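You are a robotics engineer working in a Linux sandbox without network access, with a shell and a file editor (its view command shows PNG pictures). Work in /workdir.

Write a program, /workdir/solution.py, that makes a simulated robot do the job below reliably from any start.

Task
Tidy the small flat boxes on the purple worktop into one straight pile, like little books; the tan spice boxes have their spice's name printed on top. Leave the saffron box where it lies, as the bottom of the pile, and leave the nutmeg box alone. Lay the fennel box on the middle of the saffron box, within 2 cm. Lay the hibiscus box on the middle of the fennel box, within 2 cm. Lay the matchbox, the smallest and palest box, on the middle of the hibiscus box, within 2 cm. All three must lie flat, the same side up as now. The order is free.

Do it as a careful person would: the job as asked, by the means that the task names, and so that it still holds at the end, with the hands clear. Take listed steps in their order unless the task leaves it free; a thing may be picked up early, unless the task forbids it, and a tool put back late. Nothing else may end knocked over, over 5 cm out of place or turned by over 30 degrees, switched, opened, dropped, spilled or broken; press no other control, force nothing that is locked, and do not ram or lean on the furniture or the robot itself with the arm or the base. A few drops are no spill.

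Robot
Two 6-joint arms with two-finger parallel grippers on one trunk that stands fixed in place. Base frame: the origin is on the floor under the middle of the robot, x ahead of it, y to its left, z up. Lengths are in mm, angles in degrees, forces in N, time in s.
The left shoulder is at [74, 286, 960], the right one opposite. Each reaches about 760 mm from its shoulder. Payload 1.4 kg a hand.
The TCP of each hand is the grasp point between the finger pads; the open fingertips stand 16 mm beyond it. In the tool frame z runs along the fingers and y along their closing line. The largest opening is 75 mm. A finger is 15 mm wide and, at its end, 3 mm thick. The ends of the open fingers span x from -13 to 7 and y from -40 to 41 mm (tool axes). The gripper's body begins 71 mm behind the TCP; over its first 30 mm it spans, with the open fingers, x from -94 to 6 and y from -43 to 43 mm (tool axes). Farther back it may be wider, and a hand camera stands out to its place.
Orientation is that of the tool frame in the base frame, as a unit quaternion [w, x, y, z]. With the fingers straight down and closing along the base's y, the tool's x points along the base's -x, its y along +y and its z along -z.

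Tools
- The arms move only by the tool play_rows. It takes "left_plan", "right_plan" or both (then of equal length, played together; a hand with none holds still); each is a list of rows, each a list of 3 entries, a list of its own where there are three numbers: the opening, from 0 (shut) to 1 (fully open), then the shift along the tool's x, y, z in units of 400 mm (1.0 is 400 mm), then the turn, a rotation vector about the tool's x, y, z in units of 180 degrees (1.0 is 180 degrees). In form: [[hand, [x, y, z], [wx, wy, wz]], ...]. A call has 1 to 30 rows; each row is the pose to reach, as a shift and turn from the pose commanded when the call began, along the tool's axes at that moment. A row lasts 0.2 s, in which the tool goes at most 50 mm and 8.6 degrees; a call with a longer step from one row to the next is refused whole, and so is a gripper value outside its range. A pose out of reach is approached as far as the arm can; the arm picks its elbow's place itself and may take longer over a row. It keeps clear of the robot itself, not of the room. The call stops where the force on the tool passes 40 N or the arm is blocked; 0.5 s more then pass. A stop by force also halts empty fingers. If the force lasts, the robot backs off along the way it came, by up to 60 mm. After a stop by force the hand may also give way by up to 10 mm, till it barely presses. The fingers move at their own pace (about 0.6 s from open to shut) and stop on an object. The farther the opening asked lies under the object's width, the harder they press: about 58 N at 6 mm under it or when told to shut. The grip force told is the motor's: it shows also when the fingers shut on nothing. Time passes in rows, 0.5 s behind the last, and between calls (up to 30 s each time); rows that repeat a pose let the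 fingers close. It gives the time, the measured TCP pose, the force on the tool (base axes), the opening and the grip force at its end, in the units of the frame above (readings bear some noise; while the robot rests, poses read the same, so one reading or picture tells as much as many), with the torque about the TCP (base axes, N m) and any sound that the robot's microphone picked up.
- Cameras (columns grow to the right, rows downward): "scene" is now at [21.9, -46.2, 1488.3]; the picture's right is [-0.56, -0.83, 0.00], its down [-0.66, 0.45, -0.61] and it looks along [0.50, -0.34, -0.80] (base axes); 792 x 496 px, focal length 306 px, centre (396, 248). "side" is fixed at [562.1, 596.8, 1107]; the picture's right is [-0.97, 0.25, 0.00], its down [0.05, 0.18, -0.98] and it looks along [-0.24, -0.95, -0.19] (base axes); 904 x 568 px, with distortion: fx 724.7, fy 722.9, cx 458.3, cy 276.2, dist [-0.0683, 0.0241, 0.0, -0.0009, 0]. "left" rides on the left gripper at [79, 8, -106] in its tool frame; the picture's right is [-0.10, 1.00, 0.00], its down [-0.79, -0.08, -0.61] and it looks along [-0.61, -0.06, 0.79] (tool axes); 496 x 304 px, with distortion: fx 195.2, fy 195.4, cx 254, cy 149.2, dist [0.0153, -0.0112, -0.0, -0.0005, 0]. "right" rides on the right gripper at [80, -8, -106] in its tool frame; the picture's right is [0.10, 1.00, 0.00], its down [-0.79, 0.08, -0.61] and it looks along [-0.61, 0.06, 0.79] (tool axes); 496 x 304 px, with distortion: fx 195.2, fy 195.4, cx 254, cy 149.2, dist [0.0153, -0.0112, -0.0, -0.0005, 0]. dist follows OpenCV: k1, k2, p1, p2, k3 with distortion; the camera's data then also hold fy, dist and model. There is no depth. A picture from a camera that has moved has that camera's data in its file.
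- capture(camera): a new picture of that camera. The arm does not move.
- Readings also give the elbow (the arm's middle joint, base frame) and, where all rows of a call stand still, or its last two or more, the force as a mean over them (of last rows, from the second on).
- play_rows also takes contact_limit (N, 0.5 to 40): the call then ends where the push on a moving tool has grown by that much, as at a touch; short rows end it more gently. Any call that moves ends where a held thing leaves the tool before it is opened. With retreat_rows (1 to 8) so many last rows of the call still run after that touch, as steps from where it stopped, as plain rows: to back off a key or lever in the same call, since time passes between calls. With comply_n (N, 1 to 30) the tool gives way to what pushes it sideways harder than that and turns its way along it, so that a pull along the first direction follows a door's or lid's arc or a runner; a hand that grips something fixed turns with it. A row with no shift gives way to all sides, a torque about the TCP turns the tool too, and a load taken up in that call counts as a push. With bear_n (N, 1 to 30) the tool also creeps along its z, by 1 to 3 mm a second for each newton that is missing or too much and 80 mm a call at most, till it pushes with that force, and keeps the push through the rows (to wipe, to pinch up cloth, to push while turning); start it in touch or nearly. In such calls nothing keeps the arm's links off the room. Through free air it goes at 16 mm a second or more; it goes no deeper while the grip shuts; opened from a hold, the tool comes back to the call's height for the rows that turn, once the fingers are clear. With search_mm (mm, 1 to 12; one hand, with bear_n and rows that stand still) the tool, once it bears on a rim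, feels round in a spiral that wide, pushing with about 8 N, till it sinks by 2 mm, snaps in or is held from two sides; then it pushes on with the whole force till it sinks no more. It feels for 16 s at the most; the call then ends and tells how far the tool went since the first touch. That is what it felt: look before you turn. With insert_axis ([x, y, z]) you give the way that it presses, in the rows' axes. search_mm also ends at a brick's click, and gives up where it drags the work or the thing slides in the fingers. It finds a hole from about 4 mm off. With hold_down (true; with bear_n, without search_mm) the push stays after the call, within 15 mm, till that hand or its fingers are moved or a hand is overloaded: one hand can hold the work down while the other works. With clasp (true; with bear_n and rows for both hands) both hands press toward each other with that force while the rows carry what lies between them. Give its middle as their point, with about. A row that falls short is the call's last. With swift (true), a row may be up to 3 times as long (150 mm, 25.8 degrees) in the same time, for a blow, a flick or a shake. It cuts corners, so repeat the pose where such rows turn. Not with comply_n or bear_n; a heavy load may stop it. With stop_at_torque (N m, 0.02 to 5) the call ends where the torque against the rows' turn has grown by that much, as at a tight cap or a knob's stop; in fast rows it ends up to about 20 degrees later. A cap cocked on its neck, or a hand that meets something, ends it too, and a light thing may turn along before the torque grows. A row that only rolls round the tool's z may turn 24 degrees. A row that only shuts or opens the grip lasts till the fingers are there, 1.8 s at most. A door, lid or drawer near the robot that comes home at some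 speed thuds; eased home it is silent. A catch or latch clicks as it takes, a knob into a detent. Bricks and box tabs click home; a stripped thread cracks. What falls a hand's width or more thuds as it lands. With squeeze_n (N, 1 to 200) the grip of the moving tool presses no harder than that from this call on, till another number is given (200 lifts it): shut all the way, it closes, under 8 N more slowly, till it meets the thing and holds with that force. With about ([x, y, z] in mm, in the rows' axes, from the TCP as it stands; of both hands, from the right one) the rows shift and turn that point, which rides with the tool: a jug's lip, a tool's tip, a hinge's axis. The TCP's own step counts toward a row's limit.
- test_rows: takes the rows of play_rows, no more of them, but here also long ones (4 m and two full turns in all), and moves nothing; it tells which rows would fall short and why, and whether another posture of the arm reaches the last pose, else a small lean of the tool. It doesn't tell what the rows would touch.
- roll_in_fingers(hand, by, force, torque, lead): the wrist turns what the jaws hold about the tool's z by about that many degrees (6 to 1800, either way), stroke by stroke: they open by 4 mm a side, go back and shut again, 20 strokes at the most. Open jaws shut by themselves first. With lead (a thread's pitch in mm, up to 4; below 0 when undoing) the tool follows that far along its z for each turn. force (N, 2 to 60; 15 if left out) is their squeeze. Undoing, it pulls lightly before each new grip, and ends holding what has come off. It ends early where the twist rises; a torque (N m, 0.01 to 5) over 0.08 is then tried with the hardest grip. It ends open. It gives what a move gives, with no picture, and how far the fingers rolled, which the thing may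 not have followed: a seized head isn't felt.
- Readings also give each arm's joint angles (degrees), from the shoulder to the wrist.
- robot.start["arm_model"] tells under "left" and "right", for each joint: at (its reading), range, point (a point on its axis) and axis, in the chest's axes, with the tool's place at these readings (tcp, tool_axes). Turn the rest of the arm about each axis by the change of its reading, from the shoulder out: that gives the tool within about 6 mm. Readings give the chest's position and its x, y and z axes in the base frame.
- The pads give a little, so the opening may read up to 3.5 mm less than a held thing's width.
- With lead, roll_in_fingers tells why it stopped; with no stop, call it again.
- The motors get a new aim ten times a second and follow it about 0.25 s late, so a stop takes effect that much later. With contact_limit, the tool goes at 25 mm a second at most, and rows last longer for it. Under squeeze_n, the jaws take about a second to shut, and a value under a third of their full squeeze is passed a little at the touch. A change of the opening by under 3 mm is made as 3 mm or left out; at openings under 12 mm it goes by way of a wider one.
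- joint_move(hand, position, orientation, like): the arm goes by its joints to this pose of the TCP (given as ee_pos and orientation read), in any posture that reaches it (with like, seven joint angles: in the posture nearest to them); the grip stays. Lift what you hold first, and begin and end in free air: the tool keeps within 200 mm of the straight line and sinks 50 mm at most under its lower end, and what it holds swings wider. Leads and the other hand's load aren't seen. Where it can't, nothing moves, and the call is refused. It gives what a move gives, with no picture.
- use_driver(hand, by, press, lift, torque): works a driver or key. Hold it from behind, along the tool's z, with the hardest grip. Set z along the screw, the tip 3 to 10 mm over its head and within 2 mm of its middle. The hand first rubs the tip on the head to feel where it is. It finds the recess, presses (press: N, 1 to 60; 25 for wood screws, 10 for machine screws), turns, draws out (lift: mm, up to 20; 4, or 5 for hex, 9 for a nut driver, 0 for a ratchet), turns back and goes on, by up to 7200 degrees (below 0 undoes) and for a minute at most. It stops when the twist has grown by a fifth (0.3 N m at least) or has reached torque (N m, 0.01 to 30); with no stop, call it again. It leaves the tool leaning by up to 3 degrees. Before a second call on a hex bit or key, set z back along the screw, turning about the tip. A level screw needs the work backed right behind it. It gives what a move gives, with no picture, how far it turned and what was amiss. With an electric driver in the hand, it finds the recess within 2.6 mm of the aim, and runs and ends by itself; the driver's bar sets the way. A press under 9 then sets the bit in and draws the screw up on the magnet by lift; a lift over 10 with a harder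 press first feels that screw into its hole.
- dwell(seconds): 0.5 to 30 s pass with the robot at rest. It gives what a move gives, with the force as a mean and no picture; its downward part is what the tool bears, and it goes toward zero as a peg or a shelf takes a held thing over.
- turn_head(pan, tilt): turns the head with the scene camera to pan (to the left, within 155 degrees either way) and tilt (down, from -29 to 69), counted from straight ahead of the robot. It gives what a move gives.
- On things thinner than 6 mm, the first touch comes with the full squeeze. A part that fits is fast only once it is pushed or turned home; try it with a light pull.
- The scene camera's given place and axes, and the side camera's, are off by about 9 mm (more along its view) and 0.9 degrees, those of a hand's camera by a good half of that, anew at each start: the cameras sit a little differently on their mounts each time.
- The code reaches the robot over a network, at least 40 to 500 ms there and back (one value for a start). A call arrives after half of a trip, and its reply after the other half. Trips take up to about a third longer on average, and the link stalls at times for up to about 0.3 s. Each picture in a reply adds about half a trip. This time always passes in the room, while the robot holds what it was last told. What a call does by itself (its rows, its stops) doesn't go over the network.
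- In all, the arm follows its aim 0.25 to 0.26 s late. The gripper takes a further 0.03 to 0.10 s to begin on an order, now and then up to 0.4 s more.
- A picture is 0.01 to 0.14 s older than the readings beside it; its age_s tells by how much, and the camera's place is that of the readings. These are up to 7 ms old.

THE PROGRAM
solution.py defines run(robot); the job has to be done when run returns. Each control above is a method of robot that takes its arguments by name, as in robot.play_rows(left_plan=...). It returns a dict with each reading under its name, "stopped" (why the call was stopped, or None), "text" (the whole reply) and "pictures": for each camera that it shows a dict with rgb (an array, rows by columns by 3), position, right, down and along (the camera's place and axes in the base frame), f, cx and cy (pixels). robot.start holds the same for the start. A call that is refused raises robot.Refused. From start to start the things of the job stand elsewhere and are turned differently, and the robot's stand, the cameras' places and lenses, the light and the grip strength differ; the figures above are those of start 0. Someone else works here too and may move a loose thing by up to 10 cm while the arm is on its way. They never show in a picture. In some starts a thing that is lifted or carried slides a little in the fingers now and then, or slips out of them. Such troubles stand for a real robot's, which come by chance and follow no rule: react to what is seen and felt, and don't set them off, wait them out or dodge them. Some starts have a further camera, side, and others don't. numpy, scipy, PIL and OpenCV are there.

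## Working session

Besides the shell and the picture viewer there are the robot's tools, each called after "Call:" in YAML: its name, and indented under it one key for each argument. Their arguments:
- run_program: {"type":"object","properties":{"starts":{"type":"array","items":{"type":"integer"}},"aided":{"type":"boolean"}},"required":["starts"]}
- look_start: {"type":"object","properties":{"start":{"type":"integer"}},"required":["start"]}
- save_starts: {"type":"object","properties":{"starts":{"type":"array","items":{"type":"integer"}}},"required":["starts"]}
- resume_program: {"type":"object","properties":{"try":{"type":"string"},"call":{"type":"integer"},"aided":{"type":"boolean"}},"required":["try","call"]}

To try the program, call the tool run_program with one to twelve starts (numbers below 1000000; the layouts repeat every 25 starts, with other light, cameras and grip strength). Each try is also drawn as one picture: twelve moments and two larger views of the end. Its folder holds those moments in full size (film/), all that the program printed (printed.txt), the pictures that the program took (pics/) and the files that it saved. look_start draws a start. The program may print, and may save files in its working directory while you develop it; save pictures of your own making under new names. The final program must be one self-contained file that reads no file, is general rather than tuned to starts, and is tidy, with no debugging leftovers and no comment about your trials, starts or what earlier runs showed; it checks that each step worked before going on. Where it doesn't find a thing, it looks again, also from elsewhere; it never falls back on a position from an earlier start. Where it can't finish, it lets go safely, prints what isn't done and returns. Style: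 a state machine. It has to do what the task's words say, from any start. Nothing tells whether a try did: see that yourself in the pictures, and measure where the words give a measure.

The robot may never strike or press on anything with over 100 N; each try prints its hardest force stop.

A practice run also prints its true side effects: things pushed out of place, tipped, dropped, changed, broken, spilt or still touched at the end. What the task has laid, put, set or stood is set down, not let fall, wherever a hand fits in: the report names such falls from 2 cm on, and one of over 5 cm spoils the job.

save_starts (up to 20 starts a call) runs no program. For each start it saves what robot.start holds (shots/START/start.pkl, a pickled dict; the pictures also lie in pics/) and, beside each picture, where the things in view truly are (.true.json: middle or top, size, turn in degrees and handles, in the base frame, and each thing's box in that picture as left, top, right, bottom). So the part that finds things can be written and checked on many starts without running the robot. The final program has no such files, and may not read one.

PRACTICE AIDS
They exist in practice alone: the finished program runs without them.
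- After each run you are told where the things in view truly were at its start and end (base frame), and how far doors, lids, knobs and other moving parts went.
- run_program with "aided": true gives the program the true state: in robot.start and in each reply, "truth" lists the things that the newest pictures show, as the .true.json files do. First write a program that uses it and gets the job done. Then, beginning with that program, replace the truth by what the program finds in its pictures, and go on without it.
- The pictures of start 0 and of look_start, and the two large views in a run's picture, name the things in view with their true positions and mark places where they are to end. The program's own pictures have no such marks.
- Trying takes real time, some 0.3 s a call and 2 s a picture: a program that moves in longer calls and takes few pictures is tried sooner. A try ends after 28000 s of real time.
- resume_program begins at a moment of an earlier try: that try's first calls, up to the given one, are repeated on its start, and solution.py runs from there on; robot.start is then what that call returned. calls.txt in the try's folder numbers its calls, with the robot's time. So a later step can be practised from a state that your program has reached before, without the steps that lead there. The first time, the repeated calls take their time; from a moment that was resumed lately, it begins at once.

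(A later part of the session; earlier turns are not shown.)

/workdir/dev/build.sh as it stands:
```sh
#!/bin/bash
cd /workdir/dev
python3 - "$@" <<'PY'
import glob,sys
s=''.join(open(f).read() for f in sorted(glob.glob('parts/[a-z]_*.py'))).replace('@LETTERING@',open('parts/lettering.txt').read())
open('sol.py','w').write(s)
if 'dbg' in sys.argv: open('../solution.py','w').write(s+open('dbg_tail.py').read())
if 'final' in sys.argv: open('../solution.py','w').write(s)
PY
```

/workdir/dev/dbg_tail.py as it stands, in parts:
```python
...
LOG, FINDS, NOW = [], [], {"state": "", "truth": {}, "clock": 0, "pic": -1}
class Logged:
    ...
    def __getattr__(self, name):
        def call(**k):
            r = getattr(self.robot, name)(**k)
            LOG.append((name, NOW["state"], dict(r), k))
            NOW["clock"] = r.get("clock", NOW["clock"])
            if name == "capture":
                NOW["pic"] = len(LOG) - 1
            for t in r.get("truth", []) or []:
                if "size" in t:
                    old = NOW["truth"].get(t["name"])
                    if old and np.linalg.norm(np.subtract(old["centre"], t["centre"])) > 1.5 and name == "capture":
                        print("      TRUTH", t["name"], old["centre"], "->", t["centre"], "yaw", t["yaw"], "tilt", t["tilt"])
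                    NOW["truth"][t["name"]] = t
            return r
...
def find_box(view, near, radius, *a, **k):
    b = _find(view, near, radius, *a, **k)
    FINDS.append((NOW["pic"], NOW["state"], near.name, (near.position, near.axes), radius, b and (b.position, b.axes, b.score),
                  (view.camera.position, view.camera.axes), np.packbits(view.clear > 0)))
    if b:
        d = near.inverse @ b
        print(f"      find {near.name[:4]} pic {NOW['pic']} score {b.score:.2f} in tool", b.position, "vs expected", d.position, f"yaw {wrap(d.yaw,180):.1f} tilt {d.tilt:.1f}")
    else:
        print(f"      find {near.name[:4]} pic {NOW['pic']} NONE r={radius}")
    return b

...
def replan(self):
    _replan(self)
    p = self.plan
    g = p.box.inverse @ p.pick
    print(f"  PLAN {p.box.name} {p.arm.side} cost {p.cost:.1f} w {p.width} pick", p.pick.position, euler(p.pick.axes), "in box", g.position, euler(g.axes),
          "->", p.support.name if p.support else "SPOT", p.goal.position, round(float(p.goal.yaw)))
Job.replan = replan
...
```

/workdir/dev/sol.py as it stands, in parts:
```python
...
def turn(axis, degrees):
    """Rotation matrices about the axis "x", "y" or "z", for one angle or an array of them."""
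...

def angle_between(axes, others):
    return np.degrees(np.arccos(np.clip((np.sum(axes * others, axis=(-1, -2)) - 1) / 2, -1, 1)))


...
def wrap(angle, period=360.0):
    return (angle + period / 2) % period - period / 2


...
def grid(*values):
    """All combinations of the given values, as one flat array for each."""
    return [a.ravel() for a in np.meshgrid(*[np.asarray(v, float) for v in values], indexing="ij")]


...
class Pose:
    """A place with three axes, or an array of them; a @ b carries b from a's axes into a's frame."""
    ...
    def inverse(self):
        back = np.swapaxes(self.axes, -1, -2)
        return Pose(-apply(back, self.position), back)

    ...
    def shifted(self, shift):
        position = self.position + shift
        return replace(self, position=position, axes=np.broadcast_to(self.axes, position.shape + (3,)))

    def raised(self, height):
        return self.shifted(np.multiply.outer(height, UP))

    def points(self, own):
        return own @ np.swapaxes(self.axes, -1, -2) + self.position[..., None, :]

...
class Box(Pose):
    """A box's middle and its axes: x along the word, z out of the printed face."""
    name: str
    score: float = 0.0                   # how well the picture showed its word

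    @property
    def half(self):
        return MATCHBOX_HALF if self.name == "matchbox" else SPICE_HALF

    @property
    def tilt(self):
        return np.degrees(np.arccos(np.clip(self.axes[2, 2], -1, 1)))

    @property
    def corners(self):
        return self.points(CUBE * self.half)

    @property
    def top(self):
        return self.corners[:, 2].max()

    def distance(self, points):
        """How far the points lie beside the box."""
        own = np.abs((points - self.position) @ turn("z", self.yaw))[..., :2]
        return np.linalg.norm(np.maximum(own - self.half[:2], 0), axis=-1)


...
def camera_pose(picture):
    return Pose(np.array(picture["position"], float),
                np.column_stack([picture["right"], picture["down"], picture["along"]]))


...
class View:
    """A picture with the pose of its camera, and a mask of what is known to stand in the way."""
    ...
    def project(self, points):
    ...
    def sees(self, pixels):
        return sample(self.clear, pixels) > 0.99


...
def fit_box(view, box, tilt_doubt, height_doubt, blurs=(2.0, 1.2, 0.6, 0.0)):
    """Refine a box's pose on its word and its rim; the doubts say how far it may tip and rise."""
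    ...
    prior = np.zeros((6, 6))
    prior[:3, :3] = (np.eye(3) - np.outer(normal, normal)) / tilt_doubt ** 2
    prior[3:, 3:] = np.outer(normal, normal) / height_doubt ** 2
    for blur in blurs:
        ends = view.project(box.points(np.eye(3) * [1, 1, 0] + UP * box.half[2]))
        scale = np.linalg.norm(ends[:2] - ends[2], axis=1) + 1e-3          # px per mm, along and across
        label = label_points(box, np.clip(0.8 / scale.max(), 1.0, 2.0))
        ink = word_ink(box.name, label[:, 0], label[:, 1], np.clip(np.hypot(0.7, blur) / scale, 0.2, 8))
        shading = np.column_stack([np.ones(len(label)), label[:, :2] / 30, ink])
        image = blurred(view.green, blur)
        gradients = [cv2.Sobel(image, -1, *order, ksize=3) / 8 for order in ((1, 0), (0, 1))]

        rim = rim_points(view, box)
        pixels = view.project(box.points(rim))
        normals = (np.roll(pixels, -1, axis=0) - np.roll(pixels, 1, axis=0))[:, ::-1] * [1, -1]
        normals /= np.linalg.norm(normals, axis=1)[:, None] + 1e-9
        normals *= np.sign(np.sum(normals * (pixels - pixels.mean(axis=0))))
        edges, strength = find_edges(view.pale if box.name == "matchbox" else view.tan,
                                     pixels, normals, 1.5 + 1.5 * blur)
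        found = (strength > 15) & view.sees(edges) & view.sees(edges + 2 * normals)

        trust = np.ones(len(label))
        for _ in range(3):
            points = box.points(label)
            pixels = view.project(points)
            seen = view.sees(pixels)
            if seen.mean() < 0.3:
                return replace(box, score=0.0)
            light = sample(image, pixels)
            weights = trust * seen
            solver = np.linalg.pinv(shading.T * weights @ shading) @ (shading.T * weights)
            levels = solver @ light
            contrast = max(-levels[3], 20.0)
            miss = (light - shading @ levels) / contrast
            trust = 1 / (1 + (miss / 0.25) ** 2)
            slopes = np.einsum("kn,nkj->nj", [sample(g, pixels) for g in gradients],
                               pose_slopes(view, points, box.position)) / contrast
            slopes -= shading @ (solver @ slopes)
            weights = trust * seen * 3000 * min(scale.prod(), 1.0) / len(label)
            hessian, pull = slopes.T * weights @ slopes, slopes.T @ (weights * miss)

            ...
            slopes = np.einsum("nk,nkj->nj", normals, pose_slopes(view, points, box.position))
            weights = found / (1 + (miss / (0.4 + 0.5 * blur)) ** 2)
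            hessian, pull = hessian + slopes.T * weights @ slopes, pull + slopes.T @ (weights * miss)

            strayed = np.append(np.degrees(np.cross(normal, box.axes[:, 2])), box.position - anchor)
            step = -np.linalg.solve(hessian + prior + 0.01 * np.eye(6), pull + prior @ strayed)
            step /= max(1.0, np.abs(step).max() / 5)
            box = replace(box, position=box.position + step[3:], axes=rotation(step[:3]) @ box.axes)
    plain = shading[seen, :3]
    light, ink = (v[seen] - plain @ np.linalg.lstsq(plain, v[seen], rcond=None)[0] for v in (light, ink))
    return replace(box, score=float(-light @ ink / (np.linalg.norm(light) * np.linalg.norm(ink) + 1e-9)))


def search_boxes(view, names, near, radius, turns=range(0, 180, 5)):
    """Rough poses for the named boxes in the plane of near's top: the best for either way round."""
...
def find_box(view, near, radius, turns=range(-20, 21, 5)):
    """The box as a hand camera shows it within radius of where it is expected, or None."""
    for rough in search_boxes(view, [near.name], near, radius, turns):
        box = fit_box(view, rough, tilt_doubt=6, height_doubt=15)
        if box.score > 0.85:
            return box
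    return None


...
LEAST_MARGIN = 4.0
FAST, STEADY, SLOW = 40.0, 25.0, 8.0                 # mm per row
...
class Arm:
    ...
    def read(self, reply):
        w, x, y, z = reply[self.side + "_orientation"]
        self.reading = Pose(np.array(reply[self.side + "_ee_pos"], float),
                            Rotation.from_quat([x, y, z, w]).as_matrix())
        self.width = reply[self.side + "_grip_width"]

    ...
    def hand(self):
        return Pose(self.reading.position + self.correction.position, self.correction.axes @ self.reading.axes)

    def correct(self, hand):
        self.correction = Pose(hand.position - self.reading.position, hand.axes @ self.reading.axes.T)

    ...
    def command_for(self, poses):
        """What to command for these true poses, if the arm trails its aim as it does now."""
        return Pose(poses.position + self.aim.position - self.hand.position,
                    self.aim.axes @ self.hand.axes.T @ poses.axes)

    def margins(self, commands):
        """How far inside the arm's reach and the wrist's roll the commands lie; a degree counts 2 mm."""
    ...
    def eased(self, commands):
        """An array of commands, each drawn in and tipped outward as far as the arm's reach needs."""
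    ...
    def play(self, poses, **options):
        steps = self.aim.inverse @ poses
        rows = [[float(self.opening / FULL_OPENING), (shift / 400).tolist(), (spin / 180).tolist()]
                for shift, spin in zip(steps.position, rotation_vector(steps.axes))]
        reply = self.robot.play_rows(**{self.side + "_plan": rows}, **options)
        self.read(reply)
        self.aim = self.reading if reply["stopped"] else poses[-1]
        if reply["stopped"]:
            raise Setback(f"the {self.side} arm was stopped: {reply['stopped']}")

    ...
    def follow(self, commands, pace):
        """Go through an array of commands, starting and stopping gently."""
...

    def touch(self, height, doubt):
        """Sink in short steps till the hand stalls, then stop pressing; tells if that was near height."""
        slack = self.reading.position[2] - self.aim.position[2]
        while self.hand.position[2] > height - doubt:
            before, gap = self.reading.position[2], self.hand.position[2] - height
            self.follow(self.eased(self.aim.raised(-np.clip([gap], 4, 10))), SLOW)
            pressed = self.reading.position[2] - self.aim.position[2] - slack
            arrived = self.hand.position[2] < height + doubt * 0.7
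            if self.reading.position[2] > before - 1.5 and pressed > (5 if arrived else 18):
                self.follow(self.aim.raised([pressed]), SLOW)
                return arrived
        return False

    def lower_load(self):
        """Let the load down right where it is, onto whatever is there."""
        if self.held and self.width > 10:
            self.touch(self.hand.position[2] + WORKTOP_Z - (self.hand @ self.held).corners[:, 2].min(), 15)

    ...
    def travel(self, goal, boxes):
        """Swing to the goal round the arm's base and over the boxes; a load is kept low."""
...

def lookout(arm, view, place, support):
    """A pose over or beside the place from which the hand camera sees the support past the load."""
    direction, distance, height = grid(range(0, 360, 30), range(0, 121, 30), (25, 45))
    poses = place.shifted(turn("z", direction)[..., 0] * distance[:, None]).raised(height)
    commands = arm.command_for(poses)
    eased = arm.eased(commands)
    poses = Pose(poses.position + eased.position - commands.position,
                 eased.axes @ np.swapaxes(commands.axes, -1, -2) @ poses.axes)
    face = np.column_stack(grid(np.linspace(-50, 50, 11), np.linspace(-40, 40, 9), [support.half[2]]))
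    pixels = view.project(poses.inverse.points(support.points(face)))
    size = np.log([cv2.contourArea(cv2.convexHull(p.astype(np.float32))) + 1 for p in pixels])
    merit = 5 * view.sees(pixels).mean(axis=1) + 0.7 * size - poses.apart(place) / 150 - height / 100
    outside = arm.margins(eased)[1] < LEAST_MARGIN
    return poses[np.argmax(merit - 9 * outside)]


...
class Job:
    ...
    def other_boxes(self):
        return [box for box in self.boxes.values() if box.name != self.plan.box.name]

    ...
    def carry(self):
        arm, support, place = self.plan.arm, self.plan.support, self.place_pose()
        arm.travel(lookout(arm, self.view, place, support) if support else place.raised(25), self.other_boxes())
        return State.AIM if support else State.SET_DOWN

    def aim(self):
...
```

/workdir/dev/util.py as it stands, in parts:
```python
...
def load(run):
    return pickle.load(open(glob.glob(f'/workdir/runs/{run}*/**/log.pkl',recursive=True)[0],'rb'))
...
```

View /tmp/a.png

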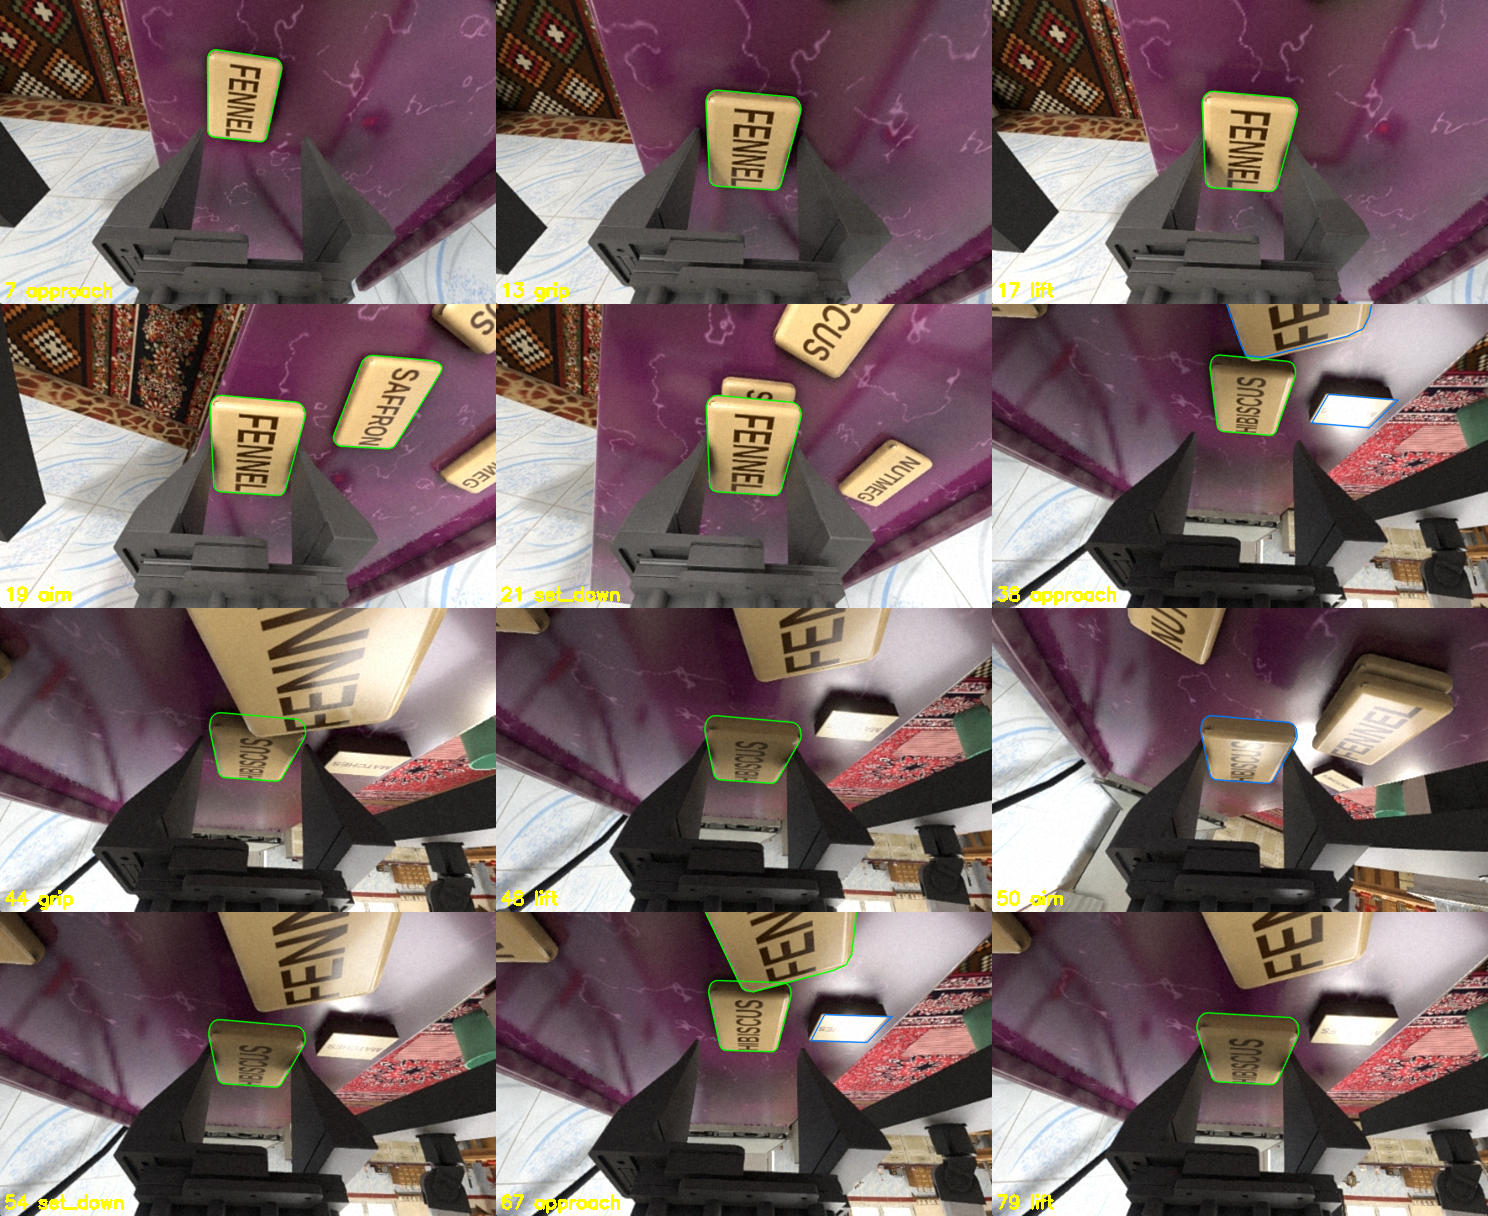

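```bash
cd /workdir/dev; python3 - <<'EOF'
def sub(f,a,b,n=1):
    s=open(f).read(); assert s.count(a)>=1,(f,a); open(f,'w').write(s.replace(a,b) if n==0 else s.replace(a,b,n))
V='parts/b_vision.py'
sub(V,'''    return Pose(np.array(picture["position"], float),
                np.column_stack([picture["right"], picture["down"], picture["along"]]))''',
'''    axes = np.column_stack([picture["right"], picture["down"], picture["along"]])
    return Pose(np.array(picture["position"], float), upright(axes))''')
sub('parts/a_head.py','''def angle_between(''','''def upright(axes):
    """The true rotation nearest to axes that rounding has bent."""
    return Rotation.from_matrix(axes).as_matrix()


def angle_between(''')
sub('parts/a_head.py','''    score: float = 0.0                   # how well the picture showed its word
''','''    score: float = 0.0                   # how well the picture showed its word
    rim: float = 0.0                     # and what share of its outline
''')
sub(V,'''        shading = np.column_stack([np.ones(len(label)), label[:, :2] / 30, ink])
''','''        u, v = (label[:, :2] / 30).T
        shading = np.column_stack([ink, ink * u, ink * v, u ** 0, u, v, u * u, u * v, u ** 3])
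''')
sub(V,'contrast = max(-levels[3], 20.0)','contrast = max(-levels[0], 30.0)')
sub(V,'''        found = (strength > 15) & view.sees(edges) & view.sees(edges + 2 * normals)
''','''        in_sight = view.sees(edges) & view.sees(edges + 2 * normals)
        found = in_sight & (strength > 12)
''')
sub(V,'''    plain = shading[seen, :3]
''','''    plain = shading[seen, 3:]
''')
sub(V,'''    return replace(box, score=float(-light @ ink / (np.linalg.norm(light) * np.linalg.norm(ink) + 1e-9)))''',
'''    return replace(box, score=-light @ ink / (np.linalg.norm(light) * np.linalg.norm(ink) + 1e-9),
                   rim=np.sum(found & (np.abs(miss) < 1)) / max(in_sight.sum(), len(rim) / 2))''')
sub(V,'return replace(box, score=0.0)','return replace(box, score=0.0, rim=0.0)')
sub(V,'''    for rough in search_boxes(view, [near.name], near, radius, turns):
        box = fit_box(view, rough, tilt_doubt=6, height_doubt=15)
        if box.score > 0.85:
            return box
    return None
''','''    fits = [fit_box(view, rough, tilt_doubt=6, height_doubt=15)
            for rough in search_boxes(view, [near.name], near, radius, turns)]
    box = max(fits, key=lambda box: box.score + box.rim)
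    return box if box.score > 0.85 or box.rim > 0.8 or box.score + box.rim > 1.25 else None
''')
A='parts/c_arm.py'
sub(A,'''hand.position - self.reading.position, hand.axes @ self.reading.axes.T)''','''hand.position - self.reading.position, upright(hand.axes @ self.reading.axes.T))''')
sub(A,'''        self.aim = self.reading if reply["stopped"] else poses[-1]''','''        self.aim = self.reading if reply["stopped"] else poses[-1]''')
s=open(A).read()
a=s.index('    def touch('); b=s.index('    def lower_load(')
s=s[:a]+'''    def touch(self, height, doubt):
        """Sink in short steps till the hand stalls, then stop pressing; tells if that was near height.

        The joints' friction alone can hold the hand about a centimetre over its aim.
        """
        while self.hand.position[2] > height - doubt:
            before, gap = self.reading.position[2], self.hand.position[2] - height
            self.follow(self.eased(self.aim.raised(-np.clip([gap], 4, 10))), SLOW)
            lag = self.reading.position[2] - self.aim.position[2]
            arrived = self.hand.position[2] < height + doubt * 0.6
            if self.reading.position[2] > before - 1.5 and lag > (11 if arrived else 22):
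                self.follow(self.aim.raised([lag - 3]), SLOW)
                return arrived
        return False

'''+s[b:]
open(A,'w').write(s)
P='parts/d_plan.py'
s=open(P).read()
a=s.index('def lookout(')
s=s[:a]+'''def lookout(arm, view, place, support, boxes):
    """A pose near the place, over bare worktop, from which the hand camera sees the support past the load."""
    direction, distance, height = grid(range(0, 360, 20), range(0, 141, 20), (22, 40))
    poses = place.shifted(turn("z", direction)[..., 0] * distance[:, None]).raised(height)
    face = np.column_stack(grid(np.linspace(-50, 50, 11), np.linspace(-40, 40, 9), [support.half[2]]))
    pixels = view.project(poses.inverse.points(support.points(face)))
    size = np.log([cv2.contourArea(cv2.convexHull(p.astype(np.float32))) + 1 for p in pixels])
    room = np.min([box.distance((poses @ arm.held).position) for box in boxes], axis=0)
    margin = np.min(arm.margins(arm.command_for(poses)), axis=0)
    merit = (5 * view.sees(pixels).mean(axis=1) + 0.7 * size - distance / 150 - height / 60
             + np.minimum(room, 45) / 60 + np.minimum(margin - LEAST_MARGIN, 0) / 8)
    return poses[merit.argmax()]


'''
open(P,'w').write(s)
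J='parts/e_job.py'
sub(J,'''        arm.travel(lookout(arm, self.view, place, support) if support else place.raised(25), self.other_boxes())
''','''        boxes = self.other_boxes()
        arm.travel(lookout(arm, self.view, place, support, boxes) if support else place.raised(25), boxes)
''')
D='dbg_tail.py'
sub(D,'''> 1.5 and name == "capture":''','''> 1.5 and (NOW["state"] not in ("lift", "carry", "aim", "set_down") or t["name"] != NOW.get("held")):''')
sub(D,'''    g = p.box.inverse @ p.pick
''','''    g = p.box.inverse @ p.pick
    NOW["held"] = p.box.name
''')
sub(D,'score {b.score:.2f} in tool','score {b.score:.2f} rim {b.rim:.2f} in tool')
EOF
bash build.sh; cat > t_find.py <<'EOF'
import sys, time
from util import *
from sol import *
np.set_printoptions(precision=1,suppress=True,linewidth=200)
for run in sys.argv[1:]:
    st,L,F=load(run)
    for pic,state,name,near,rad,res,cam,clear in F:
        p=list(L[pic][2]['pictures'].values())[0]
        v=View(p,Pose(cam[0],upright(cam[1]))); v.clear=np.unpackbits(clear)[:v.clear.size].reshape(v.clear.shape).astype(np.float32)
        near=Box(near[0],upright(near[1]),name)
        fits=[fit_box(v,r,6,15) for r in search_boxes(v,[name],near,rad,range(-20,21,5) if rad<100 else range(0,180,5))]
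        fits.sort(key=lambda b:-b.score-b.rim)
        out=f'{run} {pic:3} {state:8} {name[:4]} r{rad} was {res and round(res[2],2)}'
        for b in fits:
            d=near.inverse@b
            out+=f' | {b.score:.2f} {b.rim:.2f} {d.position} yaw {wrap(d.yaw,180):.1f} tilt {d.tilt:.1f}'
        print(out)
EOF
python3 t_find.py 007_start4
```

```text
007_start4   7 approach fenn r55 was 0.99 | 0.99 1.00 [-10.1 -10.6  -0.9] yaw -2.9 tilt 1.6 | 0.69 1.00 [-10.  -10.3  -1. ] yaw -3.1 tilt 3.2
007_start4   7 approach saff r45 was None | 0.00 0.00 [  8.5 -44.1   0. ] yaw -10.0 tilt 0.0 | 0.00 0.00 [21.9  4.5  0. ] yaw -15.0 tilt 0.0
007_start4  11 grip     fenn r15 was 0.98 | 0.98 1.00 [-0.3 -0.6 -0. ] yaw 0.1 tilt 0.5 | 0.36 0.57 [-5.2 -0.3  1.6] yaw 0.5 tilt 5.7
007_start4  13 grip     fenn r15 was 0.98 | 0.98 0.99 [1.9 0.4 0. ] yaw -0.2 tilt 0.1 | 0.35 0.48 [-3.3  0.6  1.5] yaw -0.1 tilt 4.8
007_start4  17 lift     fenn r25 was 0.96 | 0.97 1.00 [-0.1 -0.7 -0.2] yaw -0.1 tilt 0.4 | 0.35 0.49 [-5.1 -0.4  1.1] yaw 0.3 tilt 5.7
007_start4  19 aim      fenn r25 was 0.98 | 0.99 1.00 [ 0.  0. -0.] yaw 0.1 tilt 0.1 | 0.37 0.49 [-5.   0.3  1.3] yaw 0.5 tilt 5.5
007_start4  19 aim      saff r45 was 0.98 | 0.98 1.00 [-2.4 -2.   0.8] yaw 0.3 tilt 0.3 | 0.34 1.00 [-2.3 -2.   0.7] yaw 0.6 tilt 1.0
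007_start4  21 set_down fenn r25 was 0.98 | 0.98 0.72 [ 0.2  0.  -0.2] yaw -0.1 tilt 0.1 | 0.37 0.47 [-5.   0.3  1.4] yaw 0.5 tilt 5.6
007_start4  33 check    fenn r40 was 0.99 | 0.99 0.79 [-1.1  1.   1.6] yaw -0.0 tilt 0.4 | 0.68 0.86 [-1.9  1.3  2.7] yaw -0.2 tilt 2.1
007_start4  38 approach hibi r55 was 0.97 | 0.98 0.66 [ 6.7 -3.   0.4] yaw 1.0 tilt 1.1 | 0.45 0.61 [10.  -2.6  1.3] yaw 0.5 tilt 3.4
007_start4  38 approach fenn r45 was None | 0.05 0.16 [-35.5  18.    3.6] yaw -21.0 tilt 3.5 | 0.00 0.00 [-2.2 -1.8  0. ] yaw -5.0 tilt 0.0
007_start4  38 approach matc r45 was None | 0.43 0.85 [ 0.6  2.5 -2.6] yaw -0.4 tilt 0.2 | 0.33 0.85 [ 0.6  2.5 -2.6] yaw -0.4 tilt 0.2
007_start4  42 grip     hibi r15 was 0.96 | 0.97 0.65 [ 1.1  0.9 -0.5] yaw -0.4 tilt 0.1 | 0.43 0.61 [ 2.5  1.1 -0.6] yaw -0.8 tilt 1.8
007_start4  44 grip     hibi r15 was 0.93 | 0.95 0.56 [-0.4 -0.  -0.4] yaw 0.1 tilt 0.1 | 0.43 0.52 [ 3.2  0.4 -0.4] yaw -0.3 tilt 2.2
007_start4  48 lift     hibi r25 was 0.92 | 0.94 0.95 [-2.  -0.2 -0.1] yaw -0.3 tilt 0.2 | 0.48 0.40 [-0.   0.5 -2.1] yaw -0.6 tilt 4.5
007_start4  50 aim      hibi r25 was None | 0.60 0.81 [-1.   0.  -0.5] yaw 0.5 tilt 0.6 | 0.18 0.77 [-4.9  0.8 -2.9] yaw 0.8 tilt 2.1
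007_start4  54 set_down hibi r25 was 0.91 | 0.93 0.98 [-0.1  0.  -0.1] yaw 0.1 tilt 0.1 | 0.48 0.40 [ 2.2  0.8 -1.9] yaw -0.1 tilt 4.3
007_start4  67 approach hibi r55 was 0.97 | 0.98 0.69 [-0.2 -0.8  1.6] yaw -0.6 tilt 0.3 | 0.46 0.69 [ 0.8 -0.6  1.6] yaw -0.6 tilt 1.8
007_start4  67 approach fenn r45 was 0.98 | 0.98 0.60 [-1.7 -0.1 -0.3] yaw -0.5 tilt 1.1 | 0.40 0.40 [-7.7 -0.  -0. ] yaw -0.5 tilt 1.8
007_start4  67 approach matc r45 was None | 0.49 0.97 [ 1.5  1.8 -1.7] yaw -0.1 tilt 0.2 | 0.46 0.97 [ 1.6  1.8 -1.7] yaw -0.0 tilt 0.1
007_start4  71 grip     hibi r15 was 0.95 | 0.96 0.65 [-1.5 -0.7 -0.3] yaw 0.2 tilt 0.1 | 0.45 0.59 [ 1.6 -0.5 -0.1] yaw -0.4 tilt 2.6
007_start4  73 grip     hibi r15 was 0.94 | 0.95 0.65 [ 0.1 -0.1 -0.6] yaw -0.1 tilt 0.0 | 0.45 0.55 [ 3.5  0.2 -0.4] yaw -0.4 tilt 2.6
007_start4  75 grip     hibi r15 was 0.93 | 0.94 0.62 [0.3 0.2 0.3] yaw -0.0 tilt 0.2 | 0.36 0.61 [1.6 0.3 0.2] yaw -0.5 tilt 1.1
007_start4  79 lift     hibi r25 was 0.9 | 0.94 1.00 [-1.7 -1.7 -0.1] yaw -0.9 tilt 0.3 | 0.48 0.33 [ 1.6 -0.8 -1.5] yaw -0.7 tilt 4.2
```

```bash
cd /workdir/dev; bash build.sh dbg; sed -i 's/print("\\n" \* 3 + "calls"/print(" " * 3000 + "calls"/' dbg_tail.py; bash build.sh dbg; tail -3 ../solution.py
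```

```text
    finally:
        pickle.dump((robot.start, LOG, FINDS), open("log.pkl", "wb"))
        print(" " * 3000 + "calls", len(LOG), "clock", NOW["clock"], "setbacks", job and job.setbacks, "detours", job and sum(job.detours.values()))
```

Call:
run_program:
  starts: [4,0,1,6]
  aided: true

```text
start 4: the program ran to its end; ended at 486 s after 363 calls; force stops 0; side effects: none; picture: runs/008_start4/film.png
truly, at the start (base frame, mm): fennel box middle [439.0, -231.0, 833.0], turned -90.0 degrees; saffron box middle [480.0, -94.0, 833.0], turned -69.0 degrees; hibiscus box middle [489.0, 11.0, 833.0], turned -90.0 degrees; matchbox middle [406.0, 6.0, 832.0], turned 0.0 degrees; nutmeg box middle [640.0, -88.0, 833.0], turned -90.0 degrees
truly, at the end (base frame, mm): fennel box middle [482.0, -90.0, 849.0], turned -69.0 degrees; saffron box middle [480.0, -94.0, 833.0], turned -69.0 degrees; hibiscus box middle [397.0, -129.0, 833.0], turned -71.0 degrees; matchbox middle [406.0, 6.0, 832.0], turned 0.0 degrees; oven knob middle [322.0, 718.0, 734.0], turned to 0.0 degrees (shut 0.0, open 210.0)
truly, parts that move: oven knob turns from 0 (shut) to 210 (open) degrees: 0 at the start, 0 to 0 on the way, 0 at the end; middle corner cupboard door turns from 0 (shut) to 100 (open) degrees: 0 at the start, 0 to 0 on the way, 0 at the end; cooker gas valve turns from 0 (shut) to 90 (open) degrees: 0 at the start, 0 to 0 on the way, 0 at the end
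                                                                                                                                                                                                                                                                                                                                                                                                                                                                                                                                                                                                                                                                                                                                                                                                                                                                                                                                                                                                                                                                                                                                                                                                                                                                                                                                                                                                                                                                                                                                                                                                                                                                                                                                                                                                                                                                                                                                                                                                                                                                                                                                                                                                                                                                                                                                                                                                                                                                                                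                                                        calls 363 clock 486.2 setbacks 13 detours 8

start 0: the program ran to its end; ended at 146 s after 114 calls; force stops 0; side effects: none; picture: runs/008_start0/film.png
truly, at the start (base frame, mm): fennel box middle [606.0, -332.0, 833.0], turned -90.0 degrees; saffron box middle [576.0, -67.0, 833.0], turned -2.0 degrees; hibiscus box middle [463.0, -3.0, 833.0], turned -90.0 degrees; matchbox middle [448.0, -164.0, 832.0], turned -15.0 degrees; nutmeg box middle [690.0, -92.0, 833.0], turned -90.0 degrees
truly, at the end (base frame, mm): fennel box middle [583.0, -59.0, 849.0], turned 0.0 degrees; saffron box middle [576.0, -67.0, 833.0], turned -2.0 degrees; hibiscus box middle [585.0, -62.0, 865.0], turned 179.0 degrees; matchbox middle [582.0, -68.0, 880.0], turned -1.0 degrees; oven knob middle [372.0, 718.0, 734.0], turned to 0.0 degrees (shut 0.0, open 210.0)
truly, parts that move: oven knob turns from 0 (shut) to 210 (open) degrees: 0 at the start, 0 to 0 on the way, 0 at the end; cooker gas valve turns from 0 (shut) to 90 (open) degrees: 0 at the start, 0 to 0 on the way, 0 at the end; middle corner cupboard door turns from 0 (shut) to 100 (open) degrees: 0 at the start, 0 to 0 on the way, 0 at the end
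                                                                                                                                                                                                                                                                                                                                                                                                                                                                                                                                                                                                                                                                                                                                                                                                                                                                                                                                                                                                                                                                                                                                                                                                                                                                                                                                                                                                                                                                                                                                                                                                                                                                                                                                                                                                                                                                                                                                                                                                                                                                                                                                                                                                                                                                                                                                                                                                                                                                                                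                                                         calls 114 clock 145.4 setbacks 0 detours 0

start 1: the program ran to its end; ended at 270 s after 181 calls; force stops 0; side effects: none; picture: runs/008_start1/film.png
truly, at the start (base frame, mm): fennel box middle [451.0, 41.0, 833.0], turned -90.0 degrees; saffron box middle [580.0, 260.0, 833.0], turned -19.0 degrees; hibiscus box middle [398.0, 211.0, 833.0], turned -90.0 degrees; matchbox middle [476.0, 152.0, 832.0], turned -164.0 degrees; nutmeg box middle [640.0, 155.0, 833.0], turned -90.0 degrees
truly, at the end (base frame, mm): fennel box middle [581.0, 261.0, 849.0], turned -18.0 degrees; saffron box middle [581.0, 259.0, 833.0], turned -19.0 degrees; hibiscus box middle [581.0, 260.0, 865.0], turned -18.0 degrees; matchbox middle [476.0, 152.0, 832.0], turned -164.0 degrees
truly, parts that move: oven knob turns from 0 (shut) to 210 (open) degrees: 0 at the start, 0 to 0 on the way, 0 at the end; cooker gas valve turns from 0 (shut) to 90 (open) degrees: 0 at the start, 0 to 0 on the way, 0 at the end; front right burner knob turns from 0 (shut) to 160 (open) degrees: 0 at the start, 0 to 0 on the way, 0 at the end; left corner cupboard door turns from 0 (shut) to 100 (open) degrees: 0 at the start, 0 to 0 on the way, 0 at the end
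                                                                                                                                                                                                                                                                                                                                                                                                                                                                                                                                                                                                                                                                                                                                                                                                                                                                                                                                                                                                                                                                                                                                                                                                                                                                                                                                                                                                                                                                                                                                                                                                                                                                                                                                                                                                                                                                                                                                                                                                                                                                                                                                                                                                                                                                                                                                                                                                                                                                                                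                                                        calls 181 clock 270.1 setbacks 13 detours 0

start 6: the program ran to its end; ended at 1 s after 18 calls; force stops 0; side effects: none; picture: runs/008_start6/film.png
truly, at the start (base frame, mm): fennel box middle [600.0, -101.0, 833.0], turned -90.0 degrees; saffron box middle [569.0, 24.0, 833.0], turned 9.0 degrees; hibiscus box middle [522.0, 181.0, 833.0], turned -90.0 degrees; matchbox middle [432.0, 82.0, 832.0], turned 99.0 degrees
truly, at the end (base frame, mm): fennel box middle [600.0, -101.0, 833.0], turned -90.0 degrees; saffron box middle [569.0, 24.0, 833.0], turned 9.0 degrees; hibiscus box middle [522.0, 181.0, 833.0], turned -90.0 degrees; matchbox middle [432.0, 82.0, 832.0], turned 99.0 degrees
                                                                                                                                                                                                                                                                                                                                                                                                                                                                                                                                                                                                                                                                                                                                                                                                                                                                                                                                                                                                                                                                                                                                                                                                                                                                                                                                                                                                                                                                                                                                                                                                                                                          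                                                                                                                                                                                                                                                                                                                                                                                                                                                                                                                                                                                                                                                                                                                                                                                                                                                                                                    calls 2 clock 0 setbacks 13 detours 0
```

```bash
cd /workdir; cat > dev/brief.sh <<'EOF'
#!/bin/bash
# brief.sh RUN [max lines]
grep -E "^[A-Z]|PLAN|overhang|TRUTH|NONE|Error|File" /workdir/runs/$1/printed.txt | cut -c1-210 | head -${2:-60}
EOF
chmod +x dev/brief.sh; for s in 4 0 1 6; do echo "#### $s"; dev/brief.sh 008_start$s 62; done
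```

```text
#### 4
  PLAN fennel box right cost 1.8 w 60.0 pick [ 450.9 -239.1  843. ] [-89.9  -0.    0. ] in box [ 0.  0. 10.] [-0. -0.  0.] -> saffron box [ 492.7 -100.7  849. ] -69
      find saff pic 7 NONE r=45
  PLAN fennel box right cost 0.2 w 60.0 pick [ 450.9 -239.1  843. ] [-89.9  -0.    0. ] in box [ 0.  0. 10.] [-0. -0.  0.] -> saffron box [ 492.7 -100.7  849. ] -69
The fennel box lies 4 mm from the middle of the saffron box.
  overhang 5.3
  PLAN hibiscus box right cost 5.5 w 60.0 pick [501.6  -1.6 844.2] [89.9 25.   0. ] in box [ 6.8  0.  11.2] [180.  25.   0.] -> fennel box [494.9 -96.8 865. ] -69
      find fenn pic 38 NONE r=45
  PLAN hibiscus box right cost 2.7 w 60.0 pick [501.6  -7.6 844.2] [89.9 25.   0. ] in box [12.8  0.  11.2] [180.  25.   0.] -> fennel box [494.9 -96.8 865. ] -69
      find fenn pic 56 NONE r=45
      find fenn pic 56 NONE r=130
AIM: the fennel box is not where it was seen
      TRUTH hibiscus box [412.0, 25.0, 878.0] -> [412.0, 26.0, 891.0] yaw -69.0 tilt 1
  overhang 5.3
  PLAN hibiscus box right cost 6.1 w 60.0 pick [501.6 -10.  844.2] [89.7 25.   0. ] in box [12.8  0.  11.2] [180.  25.   0.] -> fennel box [494.7 -96.7 865. ] -69
  PLAN hibiscus box right cost 2.5 w 60.0 pick [501.6 -10.  844.2] [89.7 25.   0. ] in box [12.8  0.  11.2] [180.  25.   0.] -> fennel box [493.5 -95.3 865.1] -69
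      find fenn pic 91 NONE r=45
      find fenn pic 91 NONE r=130
AIM: the fennel box is not where it was seen
      TRUTH hibiscus box [416.0, 29.0, 883.0] -> [414.0, 28.0, 894.0] yaw -69.0 tilt 2
  overhang 5.3
  PLAN hibiscus box right cost 6.1 w 60.0 pick [503.7 -11.2 844.2] [90.6 25.   0. ] in box [12.8  0.  11.2] [180.  25.   0.] -> fennel box [494.9 -96.8 865. ] -69
  PLAN hibiscus box right cost 2.5 w 60.0 pick [503.7 -11.2 844.2] [90.6 25.   0. ] in box [12.8  0.  11.2] [180.  25.   0.] -> fennel box [494.6 -94.9 864.9] -69
      find fenn pic 121 NONE r=45
      find fenn pic 121 NONE r=130
AIM: the fennel box is not where it was seen
      TRUTH hibiscus box [461.0, 47.0, 897.0] -> [457.0, 45.0, 903.0] yaw -70.0 tilt 3
      TRUTH hibiscus box [457.0, 45.0, 903.0] -> [459.0, 47.0, 912.0] yaw -70.0 tilt 4
  overhang 5.3
  PLAN hibiscus box right cost 6.1 w 60.0 pick [504.3  -7.2 844.2] [87.8 25.   0. ] in box [ 6.8 -0.4 11.2] [177.  25.  -0.] -> fennel box [494.9 -96.8 865. ] -69
  PLAN hibiscus box right cost 2.5 w 60.0 pick [504.4 -13.2 844.2] [87.8 25.   0. ] in box [12.8 -0.4 11.2] [177.  25.  -0.] -> fennel box [495.1 -95.5 865.2] -69
      find fenn pic 155 NONE r=45
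      find fenn pic 155 NONE r=130
AIM: the fennel box is not where it was seen
      TRUTH hibiscus box [417.0, 32.0, 890.0] -> [415.0, 31.0, 901.0] yaw -73.0 tilt 2
  overhang 5.3
  PLAN hibiscus box right cost 6.0 w 60.0 pick [504.   -7.3 844.2] [87.7 25.   0. ] in box [ 6.8 -0.4 11.2] [177.  25.  -0.] -> fennel box [495.  -96.7 865. ] -69
  PLAN hibiscus box right cost 2.3 w 60.0 pick [504.   -7.3 844.2] [87.7 25.   0. ] in box [ 6.8 -0.4 11.2] [177.  25.  -0.] -> fennel box [494.9 -95.  864.9] -69
      find fenn pic 188 NONE r=45
      find fenn pic 188 NONE r=130
AIM: the fennel box is not where it was seen
      TRUTH hibiscus box [417.0, 28.0, 887.0] -> [417.0, 28.0, 899.0] yaw -71.0 tilt 1
  overhang 5.3
  PLAN hibiscus box right cost 6.0 w 60.0 pick [506.  -15.9 844.2] [89.7 25.   0. ] in box [12.8  0.  11.2] [180.  25.   0.] -> fennel box [495. -97. 865.] -69
  PLAN hibiscus box right cost 2.4 w 60.0 pick [506.  -15.9 844.2] [89.7 25.   0. ] in box [12.8  0.  11.2] [180.  25.   0.] -> fennel box [493.9 -94.8 864.3] -69
      find hibi pic 220 NONE r=25
LIFT: the hibiscus box is not in the grip as it was
      TRUTH hibiscus box [493.0, 3.0, 864.0] -> [493.0, 4.0, 881.0] yaw -90.0 tilt 2
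      find hibi pic 223 NONE r=25
SET_DOWN: the hibiscus box is not in the grip as it was
      TRUTH hibiscus box [492.0, 3.0, 853.0] -> [491.0, 3.0, 843.0] yaw -90.0 tilt 3
      TRUTH hibiscus box [491.0, 3.0, 843.0] -> [492.0, 3.0, 837.0] yaw -90.0 tilt 3
      TRUTH hibiscus box [492.0, 3.0, 837.0] -> [493.0, 4.0, 835.0] yaw -90.0 tilt 2
      TRUTH hibiscus box [493.0, 4.0, 835.0] -> [493.0, 4.0, 833.0] yaw -90.0 tilt 0
  overhang 3.6
  PLAN hibiscus box right cost 6.1 w 60.0 pick [505.4 -14.3 844.2] [90.5 25.   0. ] in box [12.8  0.  11.2] [180.  25.   0.] -> fennel box [494.8 -96.8 865. ] -69
  PLAN hibiscus box right cost 2.3 w 60.0 pick [505.4 -14.3 844.2] [90.5 25.   0. ] in box [12.8  0.  11.2] [180.  25.   0.] -> fennel box [494.6 -94.5 864.6] -69
      find hibi pic 256 NONE r=25
LIFT: the hibiscus box is not in the grip as it was
      TRUTH hibiscus box [494.0, 4.0, 862.0] -> [496.0, 4.0, 879.0] yaw -91.0 tilt 3
      find hibi pic 259 NONE r=25
SET_DOWN: the hibiscus box is not in the grip as it was
      TRUTH hibiscus box [493.0, 2.0, 849.0] -> [493.0, 3.0, 841.0] yaw -91.0 tilt 3
#### 0
  PLAN fennel box right cost 20.3 w 60.0 pick [ 608.6 -331.   844.5] [-74.6  40.    2. ] in box [ 2.2 -3.1 11.5] [15. 40.  2.] -> saffron box [579.3 -63.6 849. ] -2
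  PLAN fennel box right cost 14.1 w 60.0 pick [ 608.8 -326.1  844.9] [-74.6  35.    2. ] in box [-2.7 -2.8 11.9] [15. 35.  2.] -> saffron box [579.3 -63.6 849. ] -2
      TRUTH fennel box [606.0, -332.0, 833.0] -> [604.0, -332.0, 833.0] yaw -89.0 tilt 0
The fennel box lies 8 mm from the middle of the saffron box.
  overhang 9.9
  PLAN hibiscus box right cost 5.3 w 60.0 pick [465.7 -14.1 844. ] [90.2 30.   0. ] in box [14.  0. 11.] [180.  30.   0.] -> fennel box [585.9 -56.3 865. ] 0
      find matc pic 40 NONE r=45
  PLAN hibiscus box right cost 2.8 w 60.0 pick [465.7 -14.1 844. ] [90.2 30.   0. ] in box [14.  0. 11.] [180.  30.   0.] -> fennel box [584.  -55.3 865.1] 0
The hibiscus box lies 3 mm from the middle of the fennel box.
  overhang 7.5
  PLAN matchbox right cost 4.4 w 36.0 pick [ 441.5 -160.6  845.2] [-14.7  35.    0. ] in box [-9.2 -0.  13.2] [-0. 35.  0.] -> hibiscus box [587.3 -62.2 880. ] -179
      find hibi pic 78 NONE r=45
  PLAN matchbox right cost 2.7 w 36.0 pick [ 441.5 -160.6  845.2] [-14.7  35.    0. ] in box [-9.2 -0.  13.2] [-0. 35.  0.] -> hibiscus box [587.3 -62.2 880. ] -179
The matchbox lies 3 mm from the middle of the hibiscus box.
  overhang 8.0
The pile is done.
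#### 1
  PLAN fennel box left cost 3.9 w 60.0 pick [452.6  48.9 844.2] [-89.5  20.    0. ] in box [-5.5  0.  11.2] [-0. 20.  0.] -> saffron box [580.3 264.2 849. ] -19
      find matc pic 7 NONE r=45
  PLAN fennel box left cost 1.4 w 60.0 pick [452.6  48.9 844.2] [-89.5  20.    0. ] in box [-5.5  0.  11.2] [-0. 20.  0.] -> saffron box [580.3 264.2 849. ] -19
The fennel box lies 2 mm from the middle of the saffron box.
  overhang 4.0
  PLAN hibiscus box left cost 3.7 w 60.0 pick [396.2 224.6 844.2] [-89.3  20.    0. ] in box [-11.5   0.   11.2] [-0. 20.  0.] -> fennel box [580.1 264.8 865. ] -18
      find matc pic 43 NONE r=45
  PLAN hibiscus box left cost 1.8 w 60.0 pick [396.2 219.9 844.2] [-89.3  25.   -0. ] in box [-6.8  0.  11.2] [-0. 25.  0.] -> fennel box [580.1 264.8 865. ] -18
      TRUTH hibiscus box [398.0, 211.0, 833.0] -> [400.0, 211.0, 833.0] yaw -91.0 tilt 0
The hibiscus box lies 2 mm from the middle of the fennel box.
CHOOSE: the pile is not to be seen
CHOOSE: the pile is not to be seen
CHOOSE: the pile is not to be seen
CHOOSE: the pile is not to be seen
CHOOSE: the pile is not to be seen
CHOOSE: the pile is not to be seen
CHOOSE: the pile is not to be seen
CHOOSE: the pile is not to be seen
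CHOOSE: the pile is not to be seen
CHOOSE: the pile is not to be seen
CHOOSE: the pile is not to be seen
CHOOSE: the pile is not to be seen
CHOOSE: the pile is not to be seen
Not done: the hibiscus box is not known to lie on the fennel box.
Not done: the matchbox is not known to lie on the hibiscus box.
#### 6
SURVEY: 1.0013333333333332 is not a number from 0 to 1
SURVEY: 1.0013333333333332 is not a number from 0 to 1
SURVEY: 1.0013333333333332 is not a number from 0 to 1
SURVEY: 1.0013333333333332 is not a number from 0 to 1
SURVEY: 1.0013333333333332 is not a number from 0 to 1
SURVEY: 1.0013333333333332 is not a number from 0 to 1
SURVEY: 1.0013333333333332 is not a number from 0 to 1
SURVEY: 1.0013333333333332 is not a number from 0 to 1
SURVEY: 1.0013333333333332 is not a number from 0 to 1
SURVEY: 1.0013333333333332 is not a number from 0 to 1
SURVEY: 1.0013333333333332 is not a number from 0 to 1
SURVEY: 1.0013333333333332 is not a number from 0 to 1
SURVEY: 1.0013333333333332 is not a number from 0 to 1
Not done: the fennel box is not known to lie on the saffron box.
Not done: the hibiscus box is not known to lie on the fennel box.
Not done: the matchbox is not known to lie on the hibiscus box.
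```

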